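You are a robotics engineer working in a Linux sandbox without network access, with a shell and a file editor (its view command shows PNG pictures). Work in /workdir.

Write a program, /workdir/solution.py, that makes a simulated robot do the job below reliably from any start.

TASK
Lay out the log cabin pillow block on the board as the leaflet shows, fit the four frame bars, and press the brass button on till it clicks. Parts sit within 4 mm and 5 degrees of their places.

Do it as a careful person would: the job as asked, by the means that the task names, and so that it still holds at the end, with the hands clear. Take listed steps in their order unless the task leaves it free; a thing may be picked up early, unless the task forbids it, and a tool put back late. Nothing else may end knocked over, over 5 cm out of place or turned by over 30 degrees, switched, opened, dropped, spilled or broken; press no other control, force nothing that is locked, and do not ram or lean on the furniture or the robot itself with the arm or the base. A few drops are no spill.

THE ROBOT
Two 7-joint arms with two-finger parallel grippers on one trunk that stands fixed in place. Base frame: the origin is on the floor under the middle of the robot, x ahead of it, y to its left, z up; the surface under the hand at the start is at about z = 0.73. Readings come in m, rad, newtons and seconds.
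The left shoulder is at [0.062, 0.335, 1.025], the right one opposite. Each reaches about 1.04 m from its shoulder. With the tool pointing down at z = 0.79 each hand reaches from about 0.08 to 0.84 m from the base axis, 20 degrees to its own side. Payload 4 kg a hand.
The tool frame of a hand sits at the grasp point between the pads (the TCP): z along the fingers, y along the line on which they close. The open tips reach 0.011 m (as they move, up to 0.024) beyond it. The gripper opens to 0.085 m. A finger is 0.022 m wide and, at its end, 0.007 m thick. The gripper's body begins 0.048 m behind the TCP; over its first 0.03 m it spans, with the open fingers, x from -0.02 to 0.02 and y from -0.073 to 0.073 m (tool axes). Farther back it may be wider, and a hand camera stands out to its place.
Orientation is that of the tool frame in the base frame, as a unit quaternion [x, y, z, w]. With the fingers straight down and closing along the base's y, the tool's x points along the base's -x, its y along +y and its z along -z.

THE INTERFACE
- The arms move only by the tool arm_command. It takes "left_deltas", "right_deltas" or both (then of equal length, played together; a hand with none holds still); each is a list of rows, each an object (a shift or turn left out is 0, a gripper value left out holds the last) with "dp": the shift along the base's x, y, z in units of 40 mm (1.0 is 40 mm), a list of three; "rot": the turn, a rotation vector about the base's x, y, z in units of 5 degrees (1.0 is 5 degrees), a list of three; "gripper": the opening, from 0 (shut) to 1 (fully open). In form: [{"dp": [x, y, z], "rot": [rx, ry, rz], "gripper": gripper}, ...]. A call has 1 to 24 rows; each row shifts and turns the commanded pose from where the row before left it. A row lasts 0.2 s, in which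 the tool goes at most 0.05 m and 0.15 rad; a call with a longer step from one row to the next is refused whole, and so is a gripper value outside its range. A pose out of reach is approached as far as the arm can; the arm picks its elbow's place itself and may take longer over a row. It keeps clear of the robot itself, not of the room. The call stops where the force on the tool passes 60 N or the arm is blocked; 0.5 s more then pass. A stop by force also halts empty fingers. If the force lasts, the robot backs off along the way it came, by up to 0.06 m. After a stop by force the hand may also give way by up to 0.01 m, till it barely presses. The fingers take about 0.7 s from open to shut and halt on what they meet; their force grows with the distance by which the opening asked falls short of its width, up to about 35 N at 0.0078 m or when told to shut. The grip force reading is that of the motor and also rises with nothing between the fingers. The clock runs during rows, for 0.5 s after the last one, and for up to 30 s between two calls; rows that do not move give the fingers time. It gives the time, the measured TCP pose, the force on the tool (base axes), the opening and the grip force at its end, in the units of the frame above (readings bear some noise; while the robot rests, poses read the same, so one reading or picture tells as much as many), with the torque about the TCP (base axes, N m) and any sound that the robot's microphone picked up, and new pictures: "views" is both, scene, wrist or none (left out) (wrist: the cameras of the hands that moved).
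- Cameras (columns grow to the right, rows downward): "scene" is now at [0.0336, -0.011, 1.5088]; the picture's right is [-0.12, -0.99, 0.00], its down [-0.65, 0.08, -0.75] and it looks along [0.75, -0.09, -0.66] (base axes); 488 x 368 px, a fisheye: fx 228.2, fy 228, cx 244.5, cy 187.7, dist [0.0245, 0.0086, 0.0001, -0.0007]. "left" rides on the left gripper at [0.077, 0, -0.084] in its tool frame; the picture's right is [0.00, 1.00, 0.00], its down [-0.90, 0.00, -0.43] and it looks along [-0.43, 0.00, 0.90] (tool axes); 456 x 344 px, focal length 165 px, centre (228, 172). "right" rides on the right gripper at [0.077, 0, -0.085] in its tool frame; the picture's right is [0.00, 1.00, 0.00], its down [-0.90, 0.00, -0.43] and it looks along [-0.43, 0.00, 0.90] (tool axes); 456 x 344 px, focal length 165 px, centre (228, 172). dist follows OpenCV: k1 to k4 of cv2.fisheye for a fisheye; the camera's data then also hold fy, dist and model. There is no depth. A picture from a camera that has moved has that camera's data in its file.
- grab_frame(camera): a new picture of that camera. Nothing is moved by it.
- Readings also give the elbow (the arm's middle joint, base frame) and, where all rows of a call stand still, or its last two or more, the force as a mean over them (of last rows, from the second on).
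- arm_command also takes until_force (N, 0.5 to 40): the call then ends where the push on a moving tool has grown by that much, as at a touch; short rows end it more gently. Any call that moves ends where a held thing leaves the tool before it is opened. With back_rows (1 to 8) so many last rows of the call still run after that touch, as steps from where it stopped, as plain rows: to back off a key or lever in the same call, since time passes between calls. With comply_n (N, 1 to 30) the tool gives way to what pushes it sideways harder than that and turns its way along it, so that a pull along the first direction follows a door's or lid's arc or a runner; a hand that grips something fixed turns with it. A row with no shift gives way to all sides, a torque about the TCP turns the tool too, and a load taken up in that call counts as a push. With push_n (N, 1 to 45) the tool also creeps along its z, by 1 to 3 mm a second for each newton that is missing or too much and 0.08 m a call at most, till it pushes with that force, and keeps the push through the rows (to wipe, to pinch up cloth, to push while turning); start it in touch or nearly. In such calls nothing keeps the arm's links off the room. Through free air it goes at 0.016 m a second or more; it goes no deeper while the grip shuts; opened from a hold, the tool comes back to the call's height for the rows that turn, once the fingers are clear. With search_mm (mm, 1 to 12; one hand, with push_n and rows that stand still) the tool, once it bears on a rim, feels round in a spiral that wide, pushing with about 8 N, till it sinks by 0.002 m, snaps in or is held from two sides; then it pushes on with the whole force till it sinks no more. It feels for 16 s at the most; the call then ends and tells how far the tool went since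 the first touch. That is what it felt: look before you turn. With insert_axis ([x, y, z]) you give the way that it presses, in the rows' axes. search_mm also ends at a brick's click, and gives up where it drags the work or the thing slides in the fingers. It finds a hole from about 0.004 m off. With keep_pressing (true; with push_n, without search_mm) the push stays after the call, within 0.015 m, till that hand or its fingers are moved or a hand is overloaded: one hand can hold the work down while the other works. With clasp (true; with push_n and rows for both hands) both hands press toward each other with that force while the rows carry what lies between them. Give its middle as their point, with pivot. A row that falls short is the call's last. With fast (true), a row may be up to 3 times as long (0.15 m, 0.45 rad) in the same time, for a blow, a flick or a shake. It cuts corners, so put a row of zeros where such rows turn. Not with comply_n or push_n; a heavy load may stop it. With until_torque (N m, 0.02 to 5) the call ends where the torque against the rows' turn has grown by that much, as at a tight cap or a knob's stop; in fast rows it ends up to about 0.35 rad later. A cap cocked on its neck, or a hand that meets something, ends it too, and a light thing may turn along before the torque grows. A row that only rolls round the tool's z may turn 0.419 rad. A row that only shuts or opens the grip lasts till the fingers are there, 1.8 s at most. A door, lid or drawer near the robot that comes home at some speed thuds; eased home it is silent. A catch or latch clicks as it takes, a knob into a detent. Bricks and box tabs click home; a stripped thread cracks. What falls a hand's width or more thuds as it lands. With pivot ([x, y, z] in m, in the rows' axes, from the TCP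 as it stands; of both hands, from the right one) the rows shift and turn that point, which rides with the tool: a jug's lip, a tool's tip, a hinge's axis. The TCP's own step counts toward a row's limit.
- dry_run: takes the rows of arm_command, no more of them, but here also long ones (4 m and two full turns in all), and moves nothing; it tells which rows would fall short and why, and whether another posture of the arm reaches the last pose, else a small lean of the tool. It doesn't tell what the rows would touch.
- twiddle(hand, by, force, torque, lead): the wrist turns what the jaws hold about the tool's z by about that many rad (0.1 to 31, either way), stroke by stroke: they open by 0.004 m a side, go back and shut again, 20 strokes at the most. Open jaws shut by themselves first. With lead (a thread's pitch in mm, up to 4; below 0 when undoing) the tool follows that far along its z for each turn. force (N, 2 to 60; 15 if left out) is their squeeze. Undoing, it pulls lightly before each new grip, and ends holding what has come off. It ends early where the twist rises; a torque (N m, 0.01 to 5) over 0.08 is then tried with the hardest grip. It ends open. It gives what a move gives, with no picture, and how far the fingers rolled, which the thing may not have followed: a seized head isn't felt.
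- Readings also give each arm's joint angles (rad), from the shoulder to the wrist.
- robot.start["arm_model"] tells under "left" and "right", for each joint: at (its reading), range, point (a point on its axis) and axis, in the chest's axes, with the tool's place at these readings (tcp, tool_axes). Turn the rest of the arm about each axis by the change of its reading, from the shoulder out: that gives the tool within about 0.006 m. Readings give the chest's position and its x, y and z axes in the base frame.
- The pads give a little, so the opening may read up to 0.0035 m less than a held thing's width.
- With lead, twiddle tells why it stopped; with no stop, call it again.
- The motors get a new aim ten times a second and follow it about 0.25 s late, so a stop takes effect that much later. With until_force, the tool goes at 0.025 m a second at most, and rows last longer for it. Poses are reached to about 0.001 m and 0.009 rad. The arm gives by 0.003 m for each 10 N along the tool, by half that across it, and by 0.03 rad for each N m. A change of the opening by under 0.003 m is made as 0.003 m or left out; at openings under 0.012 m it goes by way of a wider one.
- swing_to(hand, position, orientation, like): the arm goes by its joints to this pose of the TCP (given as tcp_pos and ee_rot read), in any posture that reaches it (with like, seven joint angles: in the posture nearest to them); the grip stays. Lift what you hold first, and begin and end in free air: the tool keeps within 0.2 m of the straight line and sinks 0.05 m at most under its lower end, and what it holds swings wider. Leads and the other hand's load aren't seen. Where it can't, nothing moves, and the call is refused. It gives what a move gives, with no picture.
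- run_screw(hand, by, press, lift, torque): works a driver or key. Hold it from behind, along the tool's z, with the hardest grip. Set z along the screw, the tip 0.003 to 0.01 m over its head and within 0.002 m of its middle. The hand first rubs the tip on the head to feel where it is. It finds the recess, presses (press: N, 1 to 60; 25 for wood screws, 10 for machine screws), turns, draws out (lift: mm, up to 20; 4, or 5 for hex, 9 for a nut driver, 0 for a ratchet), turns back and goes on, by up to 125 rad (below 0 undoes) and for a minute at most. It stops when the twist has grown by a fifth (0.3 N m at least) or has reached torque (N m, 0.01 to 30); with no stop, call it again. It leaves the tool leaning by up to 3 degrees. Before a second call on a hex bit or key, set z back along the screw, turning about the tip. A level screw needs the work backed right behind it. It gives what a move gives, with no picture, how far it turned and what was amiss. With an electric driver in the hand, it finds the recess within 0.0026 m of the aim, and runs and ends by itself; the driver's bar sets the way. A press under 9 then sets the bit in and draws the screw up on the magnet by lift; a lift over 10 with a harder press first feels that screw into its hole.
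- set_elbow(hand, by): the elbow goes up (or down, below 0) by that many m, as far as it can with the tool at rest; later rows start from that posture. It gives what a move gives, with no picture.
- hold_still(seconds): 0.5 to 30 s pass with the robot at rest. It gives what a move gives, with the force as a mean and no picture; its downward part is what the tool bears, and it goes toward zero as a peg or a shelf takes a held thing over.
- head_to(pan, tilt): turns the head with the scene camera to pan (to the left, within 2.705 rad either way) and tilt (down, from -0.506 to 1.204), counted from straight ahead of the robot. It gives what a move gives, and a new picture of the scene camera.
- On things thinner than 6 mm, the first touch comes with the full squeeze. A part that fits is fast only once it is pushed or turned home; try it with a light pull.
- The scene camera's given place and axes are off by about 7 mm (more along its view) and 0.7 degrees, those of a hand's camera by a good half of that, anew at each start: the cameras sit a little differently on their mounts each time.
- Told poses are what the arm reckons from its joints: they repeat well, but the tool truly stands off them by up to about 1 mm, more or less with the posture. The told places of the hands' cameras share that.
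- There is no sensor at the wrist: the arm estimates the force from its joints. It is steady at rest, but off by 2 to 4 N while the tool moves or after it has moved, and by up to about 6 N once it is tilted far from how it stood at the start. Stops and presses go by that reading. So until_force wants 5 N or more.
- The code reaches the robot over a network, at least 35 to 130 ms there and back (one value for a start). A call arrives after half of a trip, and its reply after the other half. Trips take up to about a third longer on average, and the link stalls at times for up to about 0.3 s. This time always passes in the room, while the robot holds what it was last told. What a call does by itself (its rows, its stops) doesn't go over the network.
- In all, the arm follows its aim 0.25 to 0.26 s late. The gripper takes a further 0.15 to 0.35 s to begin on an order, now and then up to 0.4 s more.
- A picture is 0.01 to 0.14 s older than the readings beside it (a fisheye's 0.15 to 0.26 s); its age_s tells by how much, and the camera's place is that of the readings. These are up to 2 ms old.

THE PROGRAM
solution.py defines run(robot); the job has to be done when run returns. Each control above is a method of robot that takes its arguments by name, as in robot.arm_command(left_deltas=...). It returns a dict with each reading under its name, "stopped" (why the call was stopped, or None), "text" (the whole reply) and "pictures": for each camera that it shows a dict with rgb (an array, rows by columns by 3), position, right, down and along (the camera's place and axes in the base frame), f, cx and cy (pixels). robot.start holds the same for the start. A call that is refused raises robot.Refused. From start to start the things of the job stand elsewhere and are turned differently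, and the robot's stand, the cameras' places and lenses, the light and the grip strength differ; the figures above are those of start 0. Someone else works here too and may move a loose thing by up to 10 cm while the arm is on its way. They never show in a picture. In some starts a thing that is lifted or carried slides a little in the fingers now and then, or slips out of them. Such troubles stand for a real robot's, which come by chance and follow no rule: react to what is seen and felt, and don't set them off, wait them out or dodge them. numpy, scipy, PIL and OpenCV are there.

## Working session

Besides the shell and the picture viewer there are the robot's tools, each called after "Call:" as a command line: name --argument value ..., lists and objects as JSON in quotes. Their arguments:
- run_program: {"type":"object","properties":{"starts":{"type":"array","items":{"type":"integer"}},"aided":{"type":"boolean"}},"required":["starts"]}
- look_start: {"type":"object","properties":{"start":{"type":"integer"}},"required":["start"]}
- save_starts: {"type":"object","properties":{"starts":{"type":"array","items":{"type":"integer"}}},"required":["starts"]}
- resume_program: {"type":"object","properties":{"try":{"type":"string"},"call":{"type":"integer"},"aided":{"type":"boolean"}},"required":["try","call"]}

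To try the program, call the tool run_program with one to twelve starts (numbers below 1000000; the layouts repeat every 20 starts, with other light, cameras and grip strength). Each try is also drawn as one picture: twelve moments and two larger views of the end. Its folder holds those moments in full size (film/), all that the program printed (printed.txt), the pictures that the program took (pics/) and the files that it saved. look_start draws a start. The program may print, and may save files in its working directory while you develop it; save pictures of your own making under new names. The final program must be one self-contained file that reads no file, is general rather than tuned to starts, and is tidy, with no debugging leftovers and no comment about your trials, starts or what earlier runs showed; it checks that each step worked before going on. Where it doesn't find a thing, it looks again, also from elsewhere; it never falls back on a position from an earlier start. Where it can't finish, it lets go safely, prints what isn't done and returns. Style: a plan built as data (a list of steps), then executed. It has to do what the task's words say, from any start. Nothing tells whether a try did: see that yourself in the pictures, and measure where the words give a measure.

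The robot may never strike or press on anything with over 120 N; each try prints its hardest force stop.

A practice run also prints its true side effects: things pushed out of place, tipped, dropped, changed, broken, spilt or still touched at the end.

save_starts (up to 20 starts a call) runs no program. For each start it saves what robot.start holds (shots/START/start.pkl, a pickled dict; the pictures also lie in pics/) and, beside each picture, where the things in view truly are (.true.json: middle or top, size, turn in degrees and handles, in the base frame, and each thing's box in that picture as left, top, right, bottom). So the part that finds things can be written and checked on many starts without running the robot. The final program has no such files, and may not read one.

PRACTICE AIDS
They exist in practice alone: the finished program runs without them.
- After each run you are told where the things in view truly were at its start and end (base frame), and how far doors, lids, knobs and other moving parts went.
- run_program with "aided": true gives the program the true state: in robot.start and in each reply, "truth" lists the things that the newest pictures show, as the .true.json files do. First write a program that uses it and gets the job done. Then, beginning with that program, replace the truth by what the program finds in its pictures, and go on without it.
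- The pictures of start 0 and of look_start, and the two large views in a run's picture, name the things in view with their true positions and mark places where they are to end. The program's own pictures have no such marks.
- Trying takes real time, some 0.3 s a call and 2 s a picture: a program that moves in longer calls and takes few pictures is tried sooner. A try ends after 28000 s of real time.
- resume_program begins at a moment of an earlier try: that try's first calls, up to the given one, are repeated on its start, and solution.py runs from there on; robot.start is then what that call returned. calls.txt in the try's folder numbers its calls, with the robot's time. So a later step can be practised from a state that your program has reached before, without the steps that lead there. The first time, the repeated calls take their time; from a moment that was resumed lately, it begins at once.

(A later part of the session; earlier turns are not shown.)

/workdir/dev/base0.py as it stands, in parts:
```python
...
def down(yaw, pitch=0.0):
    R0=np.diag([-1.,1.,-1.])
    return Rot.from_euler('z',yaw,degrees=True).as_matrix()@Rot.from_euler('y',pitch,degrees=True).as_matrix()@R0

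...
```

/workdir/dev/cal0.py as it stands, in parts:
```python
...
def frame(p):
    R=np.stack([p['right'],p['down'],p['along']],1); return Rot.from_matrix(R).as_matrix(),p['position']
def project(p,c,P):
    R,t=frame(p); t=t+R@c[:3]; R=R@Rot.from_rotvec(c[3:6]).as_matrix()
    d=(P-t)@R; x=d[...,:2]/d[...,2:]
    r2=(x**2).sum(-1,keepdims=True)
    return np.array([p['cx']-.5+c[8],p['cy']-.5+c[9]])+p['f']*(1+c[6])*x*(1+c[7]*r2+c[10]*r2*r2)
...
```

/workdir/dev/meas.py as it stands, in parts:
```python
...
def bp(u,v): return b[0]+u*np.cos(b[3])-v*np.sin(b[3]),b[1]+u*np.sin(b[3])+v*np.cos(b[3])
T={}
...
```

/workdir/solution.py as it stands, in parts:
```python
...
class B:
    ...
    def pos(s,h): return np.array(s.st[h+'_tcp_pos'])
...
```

View /workdir/dev/t.png

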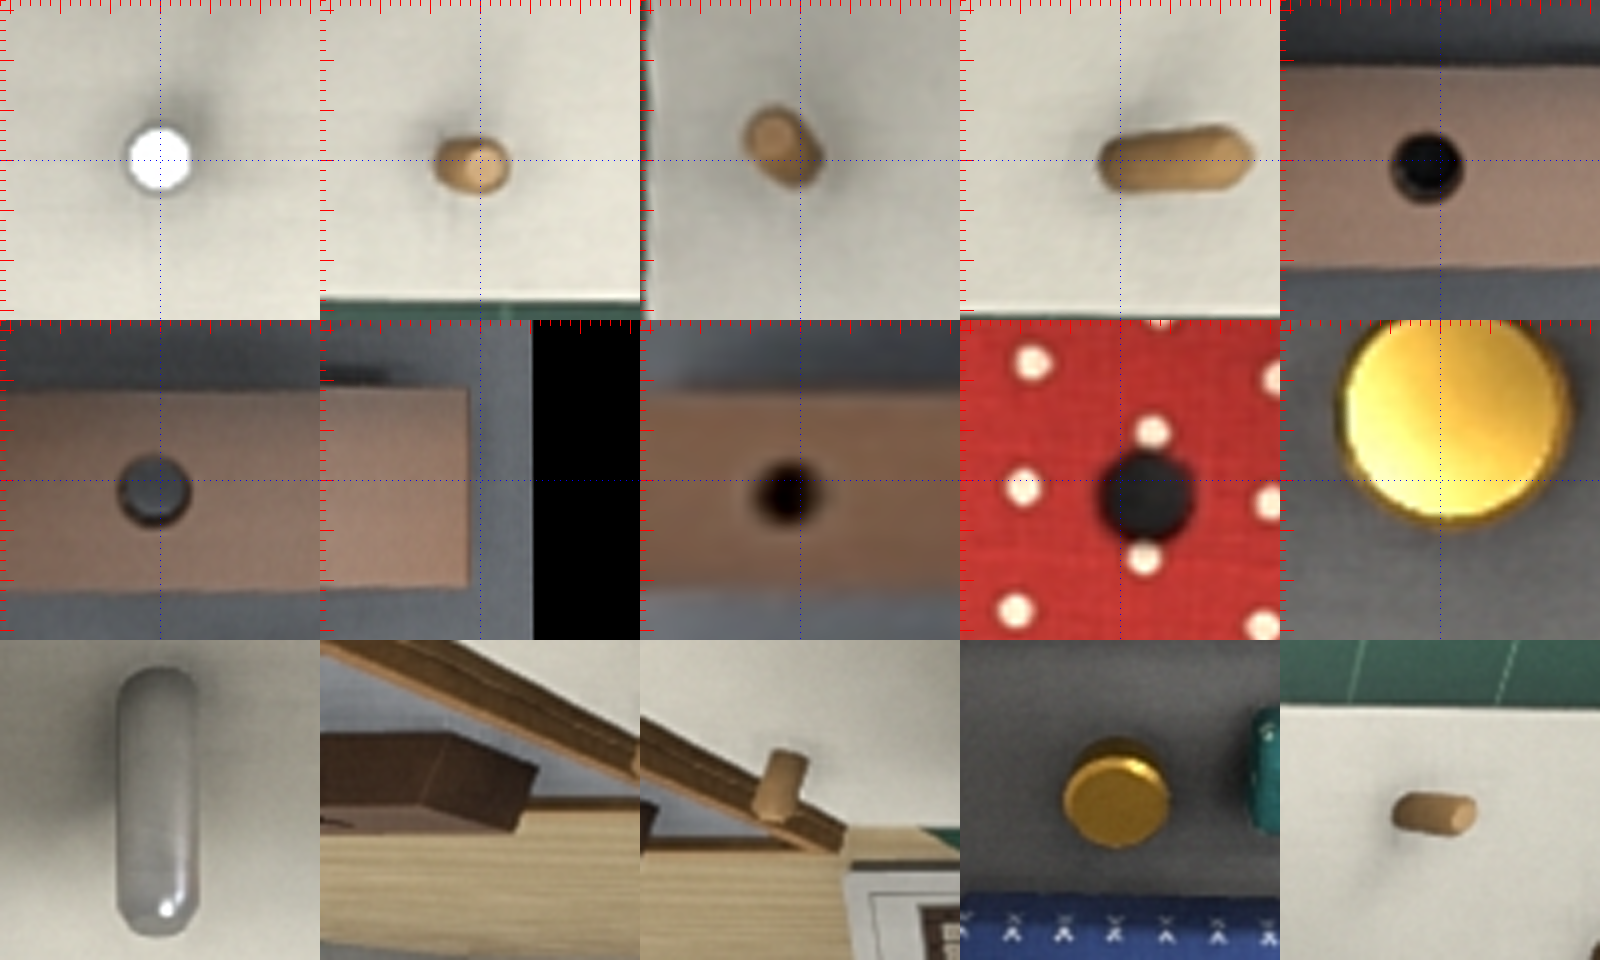

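```bash
cd /workdir; cat > dev/kin0.py <<'E'
class Kin:
    def __init__(s,model,chest):
        s.at=np.array(model['at']);s.pt=np.array(model['point'])+chest;s.ax=np.array(model['axis'])
        s.ax/=np.linalg.norm(s.ax,axis=1)[:,None]
        s.lim=np.array(model['range']);s.tcp=np.array(model['tcp'])+chest;s.R=np.array(model['tool_axes']).T
    def fk(s,q):
        Rs=Rot.from_rotvec(s.ax*(q-s.at)[:,None]).as_matrix()
        R=np.eye(3);t=np.zeros(3);P=[];A=[]
        for i in range(7):
            P.append(R@s.pt[i]+t);A.append(R@s.ax[i])
            t=t+R@(s.pt[i]-Rs[i]@s.pt[i]);R=R@Rs[i]
        return R@s.tcp+t,R@s.R,np.array(P),np.array(A)
    def ik(s,p,R,q,j3=0.0):
        q=np.array(q,float)
        for _ in range(100):
            t,Rq,P,A=s.fk(q)
            e=np.r_[p-t,0.3*Rot.from_matrix(R@Rq.T).as_rotvec(),0.1*(j3-q[2])]
            if np.abs(e).max()<1e-4:break
            J=np.vstack([np.cross(A,t-P).T,0.3*A.T,0.1*np.eye(7)[2]])
            dq=np.linalg.solve(J.T@J+1e-4*np.eye(7),J.T@e)
            q=q+dq*min(1,0.4/np.abs(dq).max())
        return q,np.abs(e).max()
E
cat dev/base0.py dev/kin0.py > dev/k.py; cd dev; python3 - <<'E'
from k import *
s=pickle.load(open('../shots/0/start.pkl','rb'))
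sh=pickle.load(open('../runs/004_start0/shots.pkl','rb'))
for h in ('left','right'):
    K=Kin(s['arm_model'][h],np.array(s['chest position']))
    for st in sh[::5]:
        t,R,P,A=K.fk(np.array(st[h+'_joint angles']))
        print(h,((t-st[h+'_tcp_pos'])*1000).round(1),((P[3]-st[h+'_elbow'])*1000).round(1),np.linalg.norm(P[5]-P[1]).round(4),st[h+'_joint angles'][3],np.linalg.norm(P[5]-t).round(4))
    for j4 in (0.035,0.2,0.4,2.4,2.53):
        t,R,P,A=K.fk(np.array([0,0.5,0,j4,0,1,0]));print(j4,np.linalg.norm(P[5]-P[1]))
    sg=1 if h=='left' else -1
    for p,yaw in (((0.45,0.33,0.78),180),((0.45,0.33,0.78),90),((0.45,0.0,0.78),90),((0.31,0.33,0.78),90),((0.31,0.33,0.78),270),((0.45,0.0,0.78),0)):
        q,e=K.ik(np.array(p)*[1,sg,1],down(yaw),[0,0.6,0,1.6,0,0.9,0]);print(p,yaw,q.round(2),e)
E
```

```text
left [-0.  -0.4 -0. ] [ 0.4 -0.3 -0.4] 0.5857 1.309 0.3095
left [ 0.1 -0.3  0. ] [-0.5 -0.1 -0.4] 0.4568 1.834 0.3095
left [ 0.2  0.3 -0.3] [0.2 0.  0.7] 0.3783 2.091 0.3095
left [ 0.1 -0.2 -0.2] [-0.5 -0.3 -0.1] 0.4268 1.92 0.3095
left [ 0.3 -0.4  0.1] [-0.5 -0.6  0.2] 0.32 2.272 0.3095
left [-0.5 -0.2 -0.3] [ 0.2 -0.1 -0.6] 0.4151 1.962 0.3095
left [-0.4 -0.3 -0. ] [-0.3 -0.8  0.1] 0.4744 1.751 0.3095
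0.035 0.7350115215549645
0.2 0.7315372178271439
0.4 0.7208026643011104
2.4 0.2843957023461325
2.53 0.24362783985032682
(0.45, 0.33, 0.78) 180 [-0.    0.62  0.    2.04 -0.    0.48  0.  ] 3.158715436157866e-06
(0.45, 0.33, 0.78) 90 [-0.    0.62 -0.    2.04  0.    0.48  1.57] 5.20829531711199e-06
(0.45, 0.0, 0.78) 90 [ 0.7   0.79 -0.    1.61  0.    0.74  0.87] 7.229476670089774e-06
(0.31, 0.33, 0.78) 90 [-0.01  0.48  0.    2.48 -0.    0.18  1.58] 8.617899678831087e-05
(0.31, 0.33, 0.78) 270 [-0.01  0.48 -0.    2.48  0.    0.18 -1.56] 8.183784759402402e-05
(0.45, 0.0, 0.78) 0 [ 0.7   0.79  0.    1.61 -0.    0.74 -3.84] 9.224658019159274e-06
right [-0.3 -0.2  0.3] [ 0.   0.  -0.2] 0.4161 1.955 0.3095
right [0.4 0.1 0.6] [ 0.1  0.1 -0.2] 0.4167 1.953 0.3095
right [-0.5 -0.1  0.2] [ 0.1  0.1 -0.2] 0.4161 1.955 0.3095
right [-0.4 -0.2  0.3] [-0.1  0.  -0.2] 0.4161 1.955 0.3095
right [-0.4 -0.2  0.3] [-0.1  0.  -0.2] 0.4161 1.955 0.3095
right [-0.5 -0.2  0.2] [-0.1  0.  -0.2] 0.4161 1.955 0.3095
right [ 0.1  0.3 -0.1] [-0.4 -0.3  0.2] 0.2409 2.524 0.3095
0.035 0.7350023572788069
0.2 0.7315250440295086
0.4 0.7207874287847179
2.4 0.2844145846474612
2.53 0.2436601398324143
(0.45, 0.33, 0.78) 180 [-0.    0.62  0.    2.04 -0.    0.48  0.  ] 3.235858361649857e-06
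(0.45, 0.33, 0.78) 90 [-0.    0.62  0.    2.04 -0.    0.48 -1.57] 5.381163464897527e-06
(0.45, 0.0, 0.78) 90 [ 0.7   0.79  0.    1.61 -0.    0.74 -2.27] 1.1704465521789054e-05
(0.31, 0.33, 0.78) 90 [-0.    0.48 -0.    2.48 -0.    0.18 -1.57] 8.338368601357171e-05
(0.31, 0.33, 0.78) 270 [-0.    0.48  0.    2.48 -0.    0.18  1.58] 8.622842923977636e-05
(0.45, 0.0, 0.78) 0 [ 0.7   0.79 -0.    1.61  0.    0.74  2.44] 5.500598123114875e-05
```

```bash
cd /workdir; cat dev/k.py - > solution.py <<'E'
def run(robot):
    b=B(robot)
    K={h:Kin(robot.start['arm_model'][h],np.array(robot.start['chest position'])) for h in ('left','right')}
    def show(h,tag=''):
        st=b.st;print('   ',tag,st['clock'],st[h+'_tcp_pos'],'el',np.round(st[h+'_elbow'],2).tolist(),np.round(st[h+'_joint angles'],2).tolist(),st['stopped'])
    import builtins
    def go(h,p,R,**k):
        pr=builtins.print;builtins.print=lambda *a:None
        b.go(h,p,R,views='none',**k);builtins.print=pr;show(h)
    def swing(h,p,R):
        q,e=K[h].ik(np.array(p),R,[0,0.6,0,1.6,0,0.9,0])
        b.st=robot.swing_to(hand=h,position=list(p),orientation=list(Rot.from_matrix(R).as_quat()),like=list(q));show(h,'swing %s'%q.round(2))
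    b.st=robot.set_elbow(hand='right',by=0.2);show('right','elbow up')
    swing('right',[0.42,-0.28,0.92],down(90))
    for p,y in (([0.42,-0.28,0.81],90),([0.41,0.05,0.81],180),([0.33,-0.29,0.81],90),([0.50,0.05,0.81],90),([0.32,-0.29,0.81],90),([0.41,0.14,0.81],180),([0.42,-0.28,0.9],90)):
        if p[1]>0 and b.pos('left')[1]<0.2: swing('left',[0.42,0.4,0.92],down(270))
        go('right',p,down(y))
    b.st=robot.set_elbow(hand='right',by=0.2);show('right','elbow up')
    tilt=Rot.from_euler('x',-28,degrees=True).as_matrix()@down(90)
    go('left',[0.36,0.30,0.85],down(270))
    go('left',[0.36,0.30,0.85],down(270,-25))
    go('left',[0.26,0.30,0.83],down(270,-25))
    go('left',[0.26,0.30,0.80],down(270,-25))
    go('left',[0.41,0.0,0.82],down(180,-25))
    go('left',[0.41,0.0,0.82],down(180))
    print(robot.dry_run(left_deltas=[{'dp':[10,0,0]}])['text'][:500])
    # fine positioning
    p=np.array([0.40,0.0,0.80]);h='left'
    go(h,p,down(180))
    rng=np.random.default_rng(0)
    for k in range(10):
        d=rng.normal(0,0.0007 if k%2 else 0.004,3);p=p+d
        b.st=robot.arm_command(left_deltas=[{'dp':list(d/0.04)}]+[{}]*(k//2))
        e=(b.pos(h)-p)*1000
        b.st=robot.hold_still(seconds=0.5);e2=(b.pos(h)-p)*1000
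        b.st=robot.hold_still(seconds=1.5);e3=(b.pos(h)-p)*1000
        print((d*1000).round(1),e.round(1),e2.round(1),e3.round(1),b.st['left_ee_rot'])
    for g in (0.5,0.45,0.42,0.40,0.3,0.1):
        t=b.st['clock'];b.st=robot.arm_command(left_deltas=[{'gripper':g}]);print(g,g*0.085,b.st['left_grip_width'],round(b.st['clock']-t,1))
E
```

```text
(no output)
```

Call:
run_program --starts '[0]'

```text
start 0: the program ran to its end; ended at 119 s after 55 calls; force stops 0; side effects: none; picture: runs/005_start0/film.png
truly, at the start (base frame, m): patchwork board middle [0.412, 0.049, 0.748], turned -90.0 degrees; middle patch middle [0.319, -0.172, 0.745], turned -3.0 degrees; short calico strip middle [0.416, 0.247, 0.745], turned -90.0 degrees; long calico strip middle [0.26, 0.438, 0.745], turned -90.0 degrees; short calico strip middle [0.27, -0.265, 0.745], turned -89.0 degrees; long calico strip middle [0.424, -0.166, 0.745], turned -89.0 degrees; short calico strip middle [0.312, 0.274, 0.745], turned -90.0 degrees; long calico strip middle [0.312, 0.413, 0.745], turned -90.0 degrees; short calico strip middle [0.427, -0.305, 0.745], turned -89.0 degrees; long calico strip middle [0.323, -0.294, 0.745], turned -89.0 degrees; short calico strip middle [0.26, 0.3, 0.745], turned -90.0 degrees; long calico strip middle [0.416, 0.387, 0.745], turned -90.0 degrees; short calico strip middle [0.374, -0.273, 0.745], turned -89.0 degrees; long calico strip middle [0.364, 0.35, 0.745], turned -90.0 degrees; frame bar middle [0.468, 0.35, 0.746], turned -90.0 degrees; frame bar middle [0.478, -0.241, 0.746], turned -89.0 degrees
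truly, at the end (base frame, m): patchwork board middle [0.412, 0.049, 0.748], turned -90.0 degrees; middle patch middle [0.319, -0.172, 0.745], turned -3.0 degrees; short calico strip middle [0.416, 0.247, 0.745], turned -90.0 degrees; long calico strip middle [0.26, 0.438, 0.745], turned -90.0 degrees; short calico strip middle [0.27, -0.265, 0.745], turned -89.0 degrees; long calico strip middle [0.424, -0.166, 0.745], turned -89.0 degrees; short calico strip middle [0.312, 0.274, 0.745], turned -90.0 degrees; long calico strip middle [0.312, 0.413, 0.745], turned -90.0 degrees; short calico strip middle [0.427, -0.305, 0.745], turned -89.0 degrees; long calico strip middle [0.323, -0.294, 0.745], turned -89.0 degrees; short calico strip middle [0.26, 0.3, 0.745], turned -90.0 degrees; long calico strip middle [0.416, 0.387, 0.745], turned -90.0 degrees; short calico strip middle [0.374, -0.273, 0.745], turned -89.0 degrees; long calico strip middle [0.364, 0.35, 0.745], turned -90.0 degrees; frame bar middle [0.468, 0.35, 0.746], turned -90.0 degrees; frame bar middle [0.478, -0.241, 0.746], turned -89.0 degrees
.1 [0.3194, -0.2897, 0.8106] el [0.21, -0.31, 1.42] [0.18, 0.38, 0.04, 2.42, -0.04, 0.35, -1.68] None
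     45.6 [0.4097, 0.1399, 0.8107] el [0.3, -0.11, 1.28] [0.76, 0.91, -0.34, 1.26, 0.32, 1.02, -1.14] None
     49.0 [0.4201, -0.2804, 0.8995] el [0.19, -0.31, 1.42] [0.17, 0.32, 0.04, 2.0, -0.01, 0.81, -1.69] None
    elbow up 49.9 [0.4202, -0.2803, 0.8995] el [0.19, -0.31, 1.42] [0.17, 0.32, 0.04, 2.0, -0.01, 0.81, -1.69] None
     51.7 [0.3598, 0.3, 0.85] el [0.19, 0.32, 1.42] [0.1, 0.32, -0.01, 2.25, 0.02, 0.57, -1.68] None
     53.5 [0.3604, 0.2994, 0.8497] el [0.2, 0.45, 1.4] [-0.68, 0.47, -0.47, 2.23, -0.37, 0.63, -1.01] None
     55.1 [0.2595, 0.2995, 0.8301] el [0.16, 0.48, 1.41] [-0.93, 0.44, -0.58, 2.53, -0.42, 0.43, -0.79] None
     60.5 [0.2612, 0.3011, 0.8] el [0.15, 0.71, 1.17] [-1.3, 1.23, -1.5, 2.54, 1.21, 0.85, -2.67] None
     63.9 [0.4081, -0.0006, 0.8197] el [0.47, 0.31, 1.09] [0.08, 1.42, -1.53, 1.28, 0.99, 1.66, -1.38] None
     65.7 [0.4106, 0.0002, 0.8205] el [0.46, 0.31, 1.17] [0.08, 1.25, -1.46, 1.67, 1.26, 1.44, -1.71] None
left hand would fall short: row 1 (row 1: joint 4 at its end (1 is at the shoulder); short by 0.099 m and 0.0 rad; no clear posture reaches the last pose from here; it does with the tool turned by [0.0, -0.524, 0.0] rad about the base axes)
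     67.1 [0.3997, -0.0003, 0.7999] el [0.46, 0.31, 1.15] [0.09, 1.28, -1.44, 1.71, 1.29, 1.41, -1.76] None
[ 0.5 -0.5  2.6] [ 0.7 -0.2  0.6] [ 0.4 -0.2  0.3] [ 0.5 -0.2  0.4] [1.0, -0.001, 0.0, 0.001]
[ 0.1 -0.4  0.3] [0.4 0.2 0.2] [0.4 0.2 0.2] [0.4 0.2 0.2] [1.0, -0.001, 0.0, 0.001]
[ 5.2  3.8 -2.8] [ 0.2 -0.4 -0.1] [ 0.2 -0.4  0. ] [ 0.2 -0.4  0. ] [1.0, -0.001, 0.0, 0.001]
[-0.9 -0.4  0. ] [-0.3 -0.3 -0.2] [-0.3 -0.3 -0.1] [-0.3 -0.3 -0.1] [1.0, -0.001, 0.0, 0.001]
[-9.3 -0.9 -5. ] [0.5 0.2 0.3] [0.4 0.1 0.2] [0.5 0.1 0.2] [1.0, -0.001, 0.0, 0.001]
[-0.5 -0.4 -0.2] [-0.1 -0.4  0.3] [-0.2 -0.4  0.2] [-0.2 -0.4  0.3] [1.0, -0.001, 0.0, 0.001]
[ 1.6  4.2 -0.5] [ 0.1 -0.5 -0. ] [ 0.1 -0.5 -0. ] [ 0.1 -0.5 -0. ] [1.0, -0.001, 0.0, 0.001]
[ 1.  -0.5  0.2] [ 0.1 -0.1 -0.2] [ 0.1 -0.1 -0.2] [ 0.1 -0.1 -0.2] [1.0, -0.001, 0.0, 0.001]
[ 3.6  0.4 -3. ] [ 0.1  0.2 -0.1] [ 0.1  0.2 -0.1] [ 0.1  0.2 -0.1] [1.0, -0.001, 0.0, 0.001]
[-0.6 -0.3  0.2] [ 0.7  0.5 -0.2] [ 0.7  0.5 -0.2] [ 0.7  0.5 -0.2] [1.0, -0.001, 0.0, 0.001]
0.5 0.0425 0.0425 1.9
0.45 0.038250000000000006 0.0383 1.3
0.42 0.0357 0.0353 1.4
0.4 0.034 0.0353 0.8
0.3 0.025500000000000002 0.0252 1.2
0.1 0.0085 0.0088 1.2
```

```bash
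cd /workdir; cat $(ls -d runs/*|tail -1)/printed.txt | head -24
```

```text
    elbow up 2.1 [0.4708, -0.2716, 1.0655] el [0.18, -0.38, 1.42] [-0.36, 0.32, -0.69, 1.48, 0.21, 1.4, 2.8] None
    swing [ 0.14  0.29  0.    1.97 -0.    0.89 -1.71] 15.9 [0.4203, -0.2796, 0.9203] el [0.18, -0.32, 1.43] [0.17, 0.29, 0.04, 1.96, -0.02, 0.89, -1.68] None
     17.5 [0.4193, -0.2803, 0.8096] el [0.26, -0.31, 1.39] [0.14, 0.51, 0.01, 2.11, -0.01, 0.52, -1.7] None
    swing [-0.2   0.3   0.    1.96 -0.    0.89 -1.37] 29.3 [0.4201, 0.4006, 0.9201] el [0.18, 0.36, 1.43] [-0.18, 0.3, 0.03, 1.96, -0.01, 0.89, -1.36] None
     32.7 [0.4096, 0.0492, 0.8095] el [0.31, -0.17, 1.32] [0.61, 0.78, -0.36, 1.57, 0.34, 0.85, -1.1] None
     36.1 [0.3307, -0.29, 0.8095] el [0.22, -0.31, 1.41] [0.17, 0.4, 0.03, 2.38, -0.04, 0.37, -1.67] None
     39.1 [0.4996, 0.05, 0.81] el [0.3, -0.12, 1.3] [0.75, 0.87, 0.07, 1.3, -0.07, 0.97, -2.23] None
     42.1 [0.3194, -0.2897, 0.8106] el [0.21, -0.31, 1.42] [0.18, 0.38, 0.04, 2.42, -0.04, 0.35, -1.68] None
     45.6 [0.4097, 0.1399, 0.8107] el [0.3, -0.11, 1.28] [0.76, 0.91, -0.34, 1.26, 0.32, 1.02, -1.14] None
     49.0 [0.4201, -0.2804, 0.8995] el [0.19, -0.31, 1.42] [0.17, 0.32, 0.04, 2.0, -0.01, 0.81, -1.69] None
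    elbow up 49.9 [0.4202, -0.2803, 0.8995] el [0.19, -0.31, 1.42] [0.17, 0.32, 0.04, 2.0, -0.01, 0.81, -1.69] None
     51.7 [0.3598, 0.3, 0.85] el [0.19, 0.32, 1.42] [0.1, 0.32, -0.01, 2.25, 0.02, 0.57, -1.68] None
     53.5 [0.3604, 0.2994, 0.8497] el [0.2, 0.45, 1.4] [-0.68, 0.47, -0.47, 2.23, -0.37, 0.63, -1.01] None
     55.1 [0.2595, 0.2995, 0.8301] el [0.16, 0.48, 1.41] [-0.93, 0.44, -0.58, 2.53, -0.42, 0.43, -0.79] None
     60.5 [0.2612, 0.3011, 0.8] el [0.15, 0.71, 1.17] [-1.3, 1.23, -1.5, 2.54, 1.21, 0.85, -2.67] None
     63.9 [0.4081, -0.0006, 0.8197] el [0.47, 0.31, 1.09] [0.08, 1.42, -1.53, 1.28, 0.99, 1.66, -1.38] None
     65.7 [0.4106, 0.0002, 0.8205] el [0.46, 0.31, 1.17] [0.08, 1.25, -1.46, 1.67, 1.26, 1.44, -1.71] None
left hand would fall short: row 1 (row 1: joint 4 at its end (1 is at the shoulder); short by 0.099 m and 0.0 rad; no clear posture reaches the last pose from here; it does with the tool turned by [0.0, -0.524, 0.0] rad about the base axes)
     67.1 [0.3997, -0.0003, 0.7999] el [0.46, 0.31, 1.15] [0.09, 1.28, -1.44, 1.71, 1.29, 1.41, -1.76] None
[ 0.5 -0.5  2.6] [ 0.7 -0.2  0.6] [ 0.4 -0.2  0.3] [ 0.5 -0.2  0.4] [1.0, -0.001, 0.0, 0.001]
[ 0.1 -0.4  0.3] [0.4 0.2 0.2] [0.4 0.2 0.2] [0.4 0.2 0.2] [1.0, -0.001, 0.0, 0.001]
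[ 5.2  3.8 -2.8] [ 0.2 -0.4 -0.1] [ 0.2 -0.4  0. ] [ 0.2 -0.4  0. ] [1.0, -0.001, 0.0, 0.001]
[-0.9 -0.4  0. ] [-0.3 -0.3 -0.2] [-0.3 -0.3 -0.1] [-0.3 -0.3 -0.1] [1.0, -0.001, 0.0, 0.001]
[-9.3 -0.9 -5. ] [0.5 0.2 0.3] [0.4 0.1 0.2] [0.5 0.1 0.2] [1.0, -0.001, 0.0, 0.001]
```

```bash
cd /workdir/dev; cat > m2.py <<'E'
from meas import *
s3=pickle.load(open('../runs/003_start0/shots.pkl','rb'))
P3=[s['pictures']['left'] for s in s3[1:]]
def ray(p,u,v):
    R,t=frame(p); t=t+R@c[:3]; R=R@Rot.from_rotvec(c[3:6]).as_matrix()
    d=R@np.array([(u-227.5)/p['f'],(v-171.5)/p['f'],1]);return t,d/np.linalg.norm(d)
def tri(obs):
    A=np.zeros((3,3));B=np.zeros(3)
    for k,u,v in obs:
        t,d=ray(P3[k],455-u,343-v);M=np.eye(3)-np.outer(d,d);A+=M;B+=M@t
    return np.linalg.solve(A,B)
print('TL',tri([(0,117,117),(1,546-456,157),(2,1068-912,144),(3,1386-1368,141)]))
print('TR',tri([(1,801-456,156),(2,1333-912,145),(3,1658-1368,143)]))
print('BL',tri([(0,99,281),(5,464-456,659-344),(6,1030-912,660-344),(8,14,900-688)]))
print('BR',tri([(0,342,274),(4,325,648-344),(5,874-456,644-344),(8,414,894-688)]))
# dowels: fit silhouette centroids
pics=[p for t in ('cal','post','dowel','closed') for p in T[t]]
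from scipy.spatial import ConvexHull
def render(p,x,y,h,box,r=0.003,ss=6):
    a=np.linspace(0,2*np.pi,32,endpoint=False)
    pts=np.vstack([np.stack([x+rr*np.cos(a),y+rr*np.sin(a),np.full(32,b[2]+z)],1) for rr,z in ((r,0),(r,h-0.001),(r-0.001,h))])
    u=(project(p,c,pts)-box[:2]+0.5)*ss-0.5
    m=np.zeros((box[3]*ss,box[2]*ss),np.uint8)
    cv2.fillConvexPoly(m,np.round(cv2.convexHull(u.astype(np.float32))*16).astype(np.int32),255,shift=4)
    return cv2.resize(m,(box[2],box[3]),interpolation=cv2.INTER_AREA)/255.
rows=[]
for k in range(4):
  for al in (-0.07,0.09):
    an=k*np.pi/2;uv=np.array([[np.cos(an),-np.sin(an)],[np.sin(an),np.cos(an)]])@[0.113,al]
    obs=[]
    for p in pics:
        x,y=bp(*uv);u=project(p,c,np.array([x,y,b[2]+0.006]))
        if not(20<u[0]<436 and 20<u[1]<190):continue
        box=np.array([int(u[0])-16,int(u[1])-16,33,33])
        im=p['rgb'][box[1]:box[1]+33,box[0]:box[0]+33].astype(float)
        m=render(p,x,y,0.012,box); near=cv2.dilate((m>0).astype(np.uint8),np.ones((4,4)))>0
        w=im[...,0]-im[...,2]; w=np.clip((w-np.median(w[near&(m==0)]))/np.median(w[m>0.5]-np.median(w[near&(m==0)])),0,1)*near
        g=np.mgrid[:33,:33]; obs.append((p,box,np.array([(w*g[1]).sum(),(w*g[0]).sum()])/w.sum()))
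    def res(z):
        o=[]
        for p,box,cen in obs:
            m=render(p,*bp(z[0],z[1]),z[2],box);g=np.mgrid[:33,:33]
            o+=list(np.array([(m*g[1]).sum(),(m*g[0]).sum()])/m.sum()-cen)
        return o
    s=least_squares(res,[*uv,0.012],diff_step=[0.003,0.003,0.05],x_scale=1e-3)
    print(len(obs),(s.x*1000).round(2),np.std(s.fun).round(2))
E
python3 m2.py
```

```text
TL [0.73049583 0.29663808 0.99358159]
TR [ 0.74599456 -0.12302237  0.99471202]
BL [0.58322676 0.29293158 0.73450268]
BR [ 0.59610108 -0.12562048  0.73484163]
5 [112.89 -70.22  15.63] 0.09
4 [113.08  90.3   14.62] 0.09
5 [ 69.98 113.25  15.07] 0.08
7 [-90.38 113.12  16.09] 0.23
5 [-113.26   70.01   15.52] 0.16
5 [-113.37  -90.08   15.6 ] 0.35
7 [ -70.25 -113.18   15.23] 0.24
4 [  89.93 -113.25   15.27] 0.13
```

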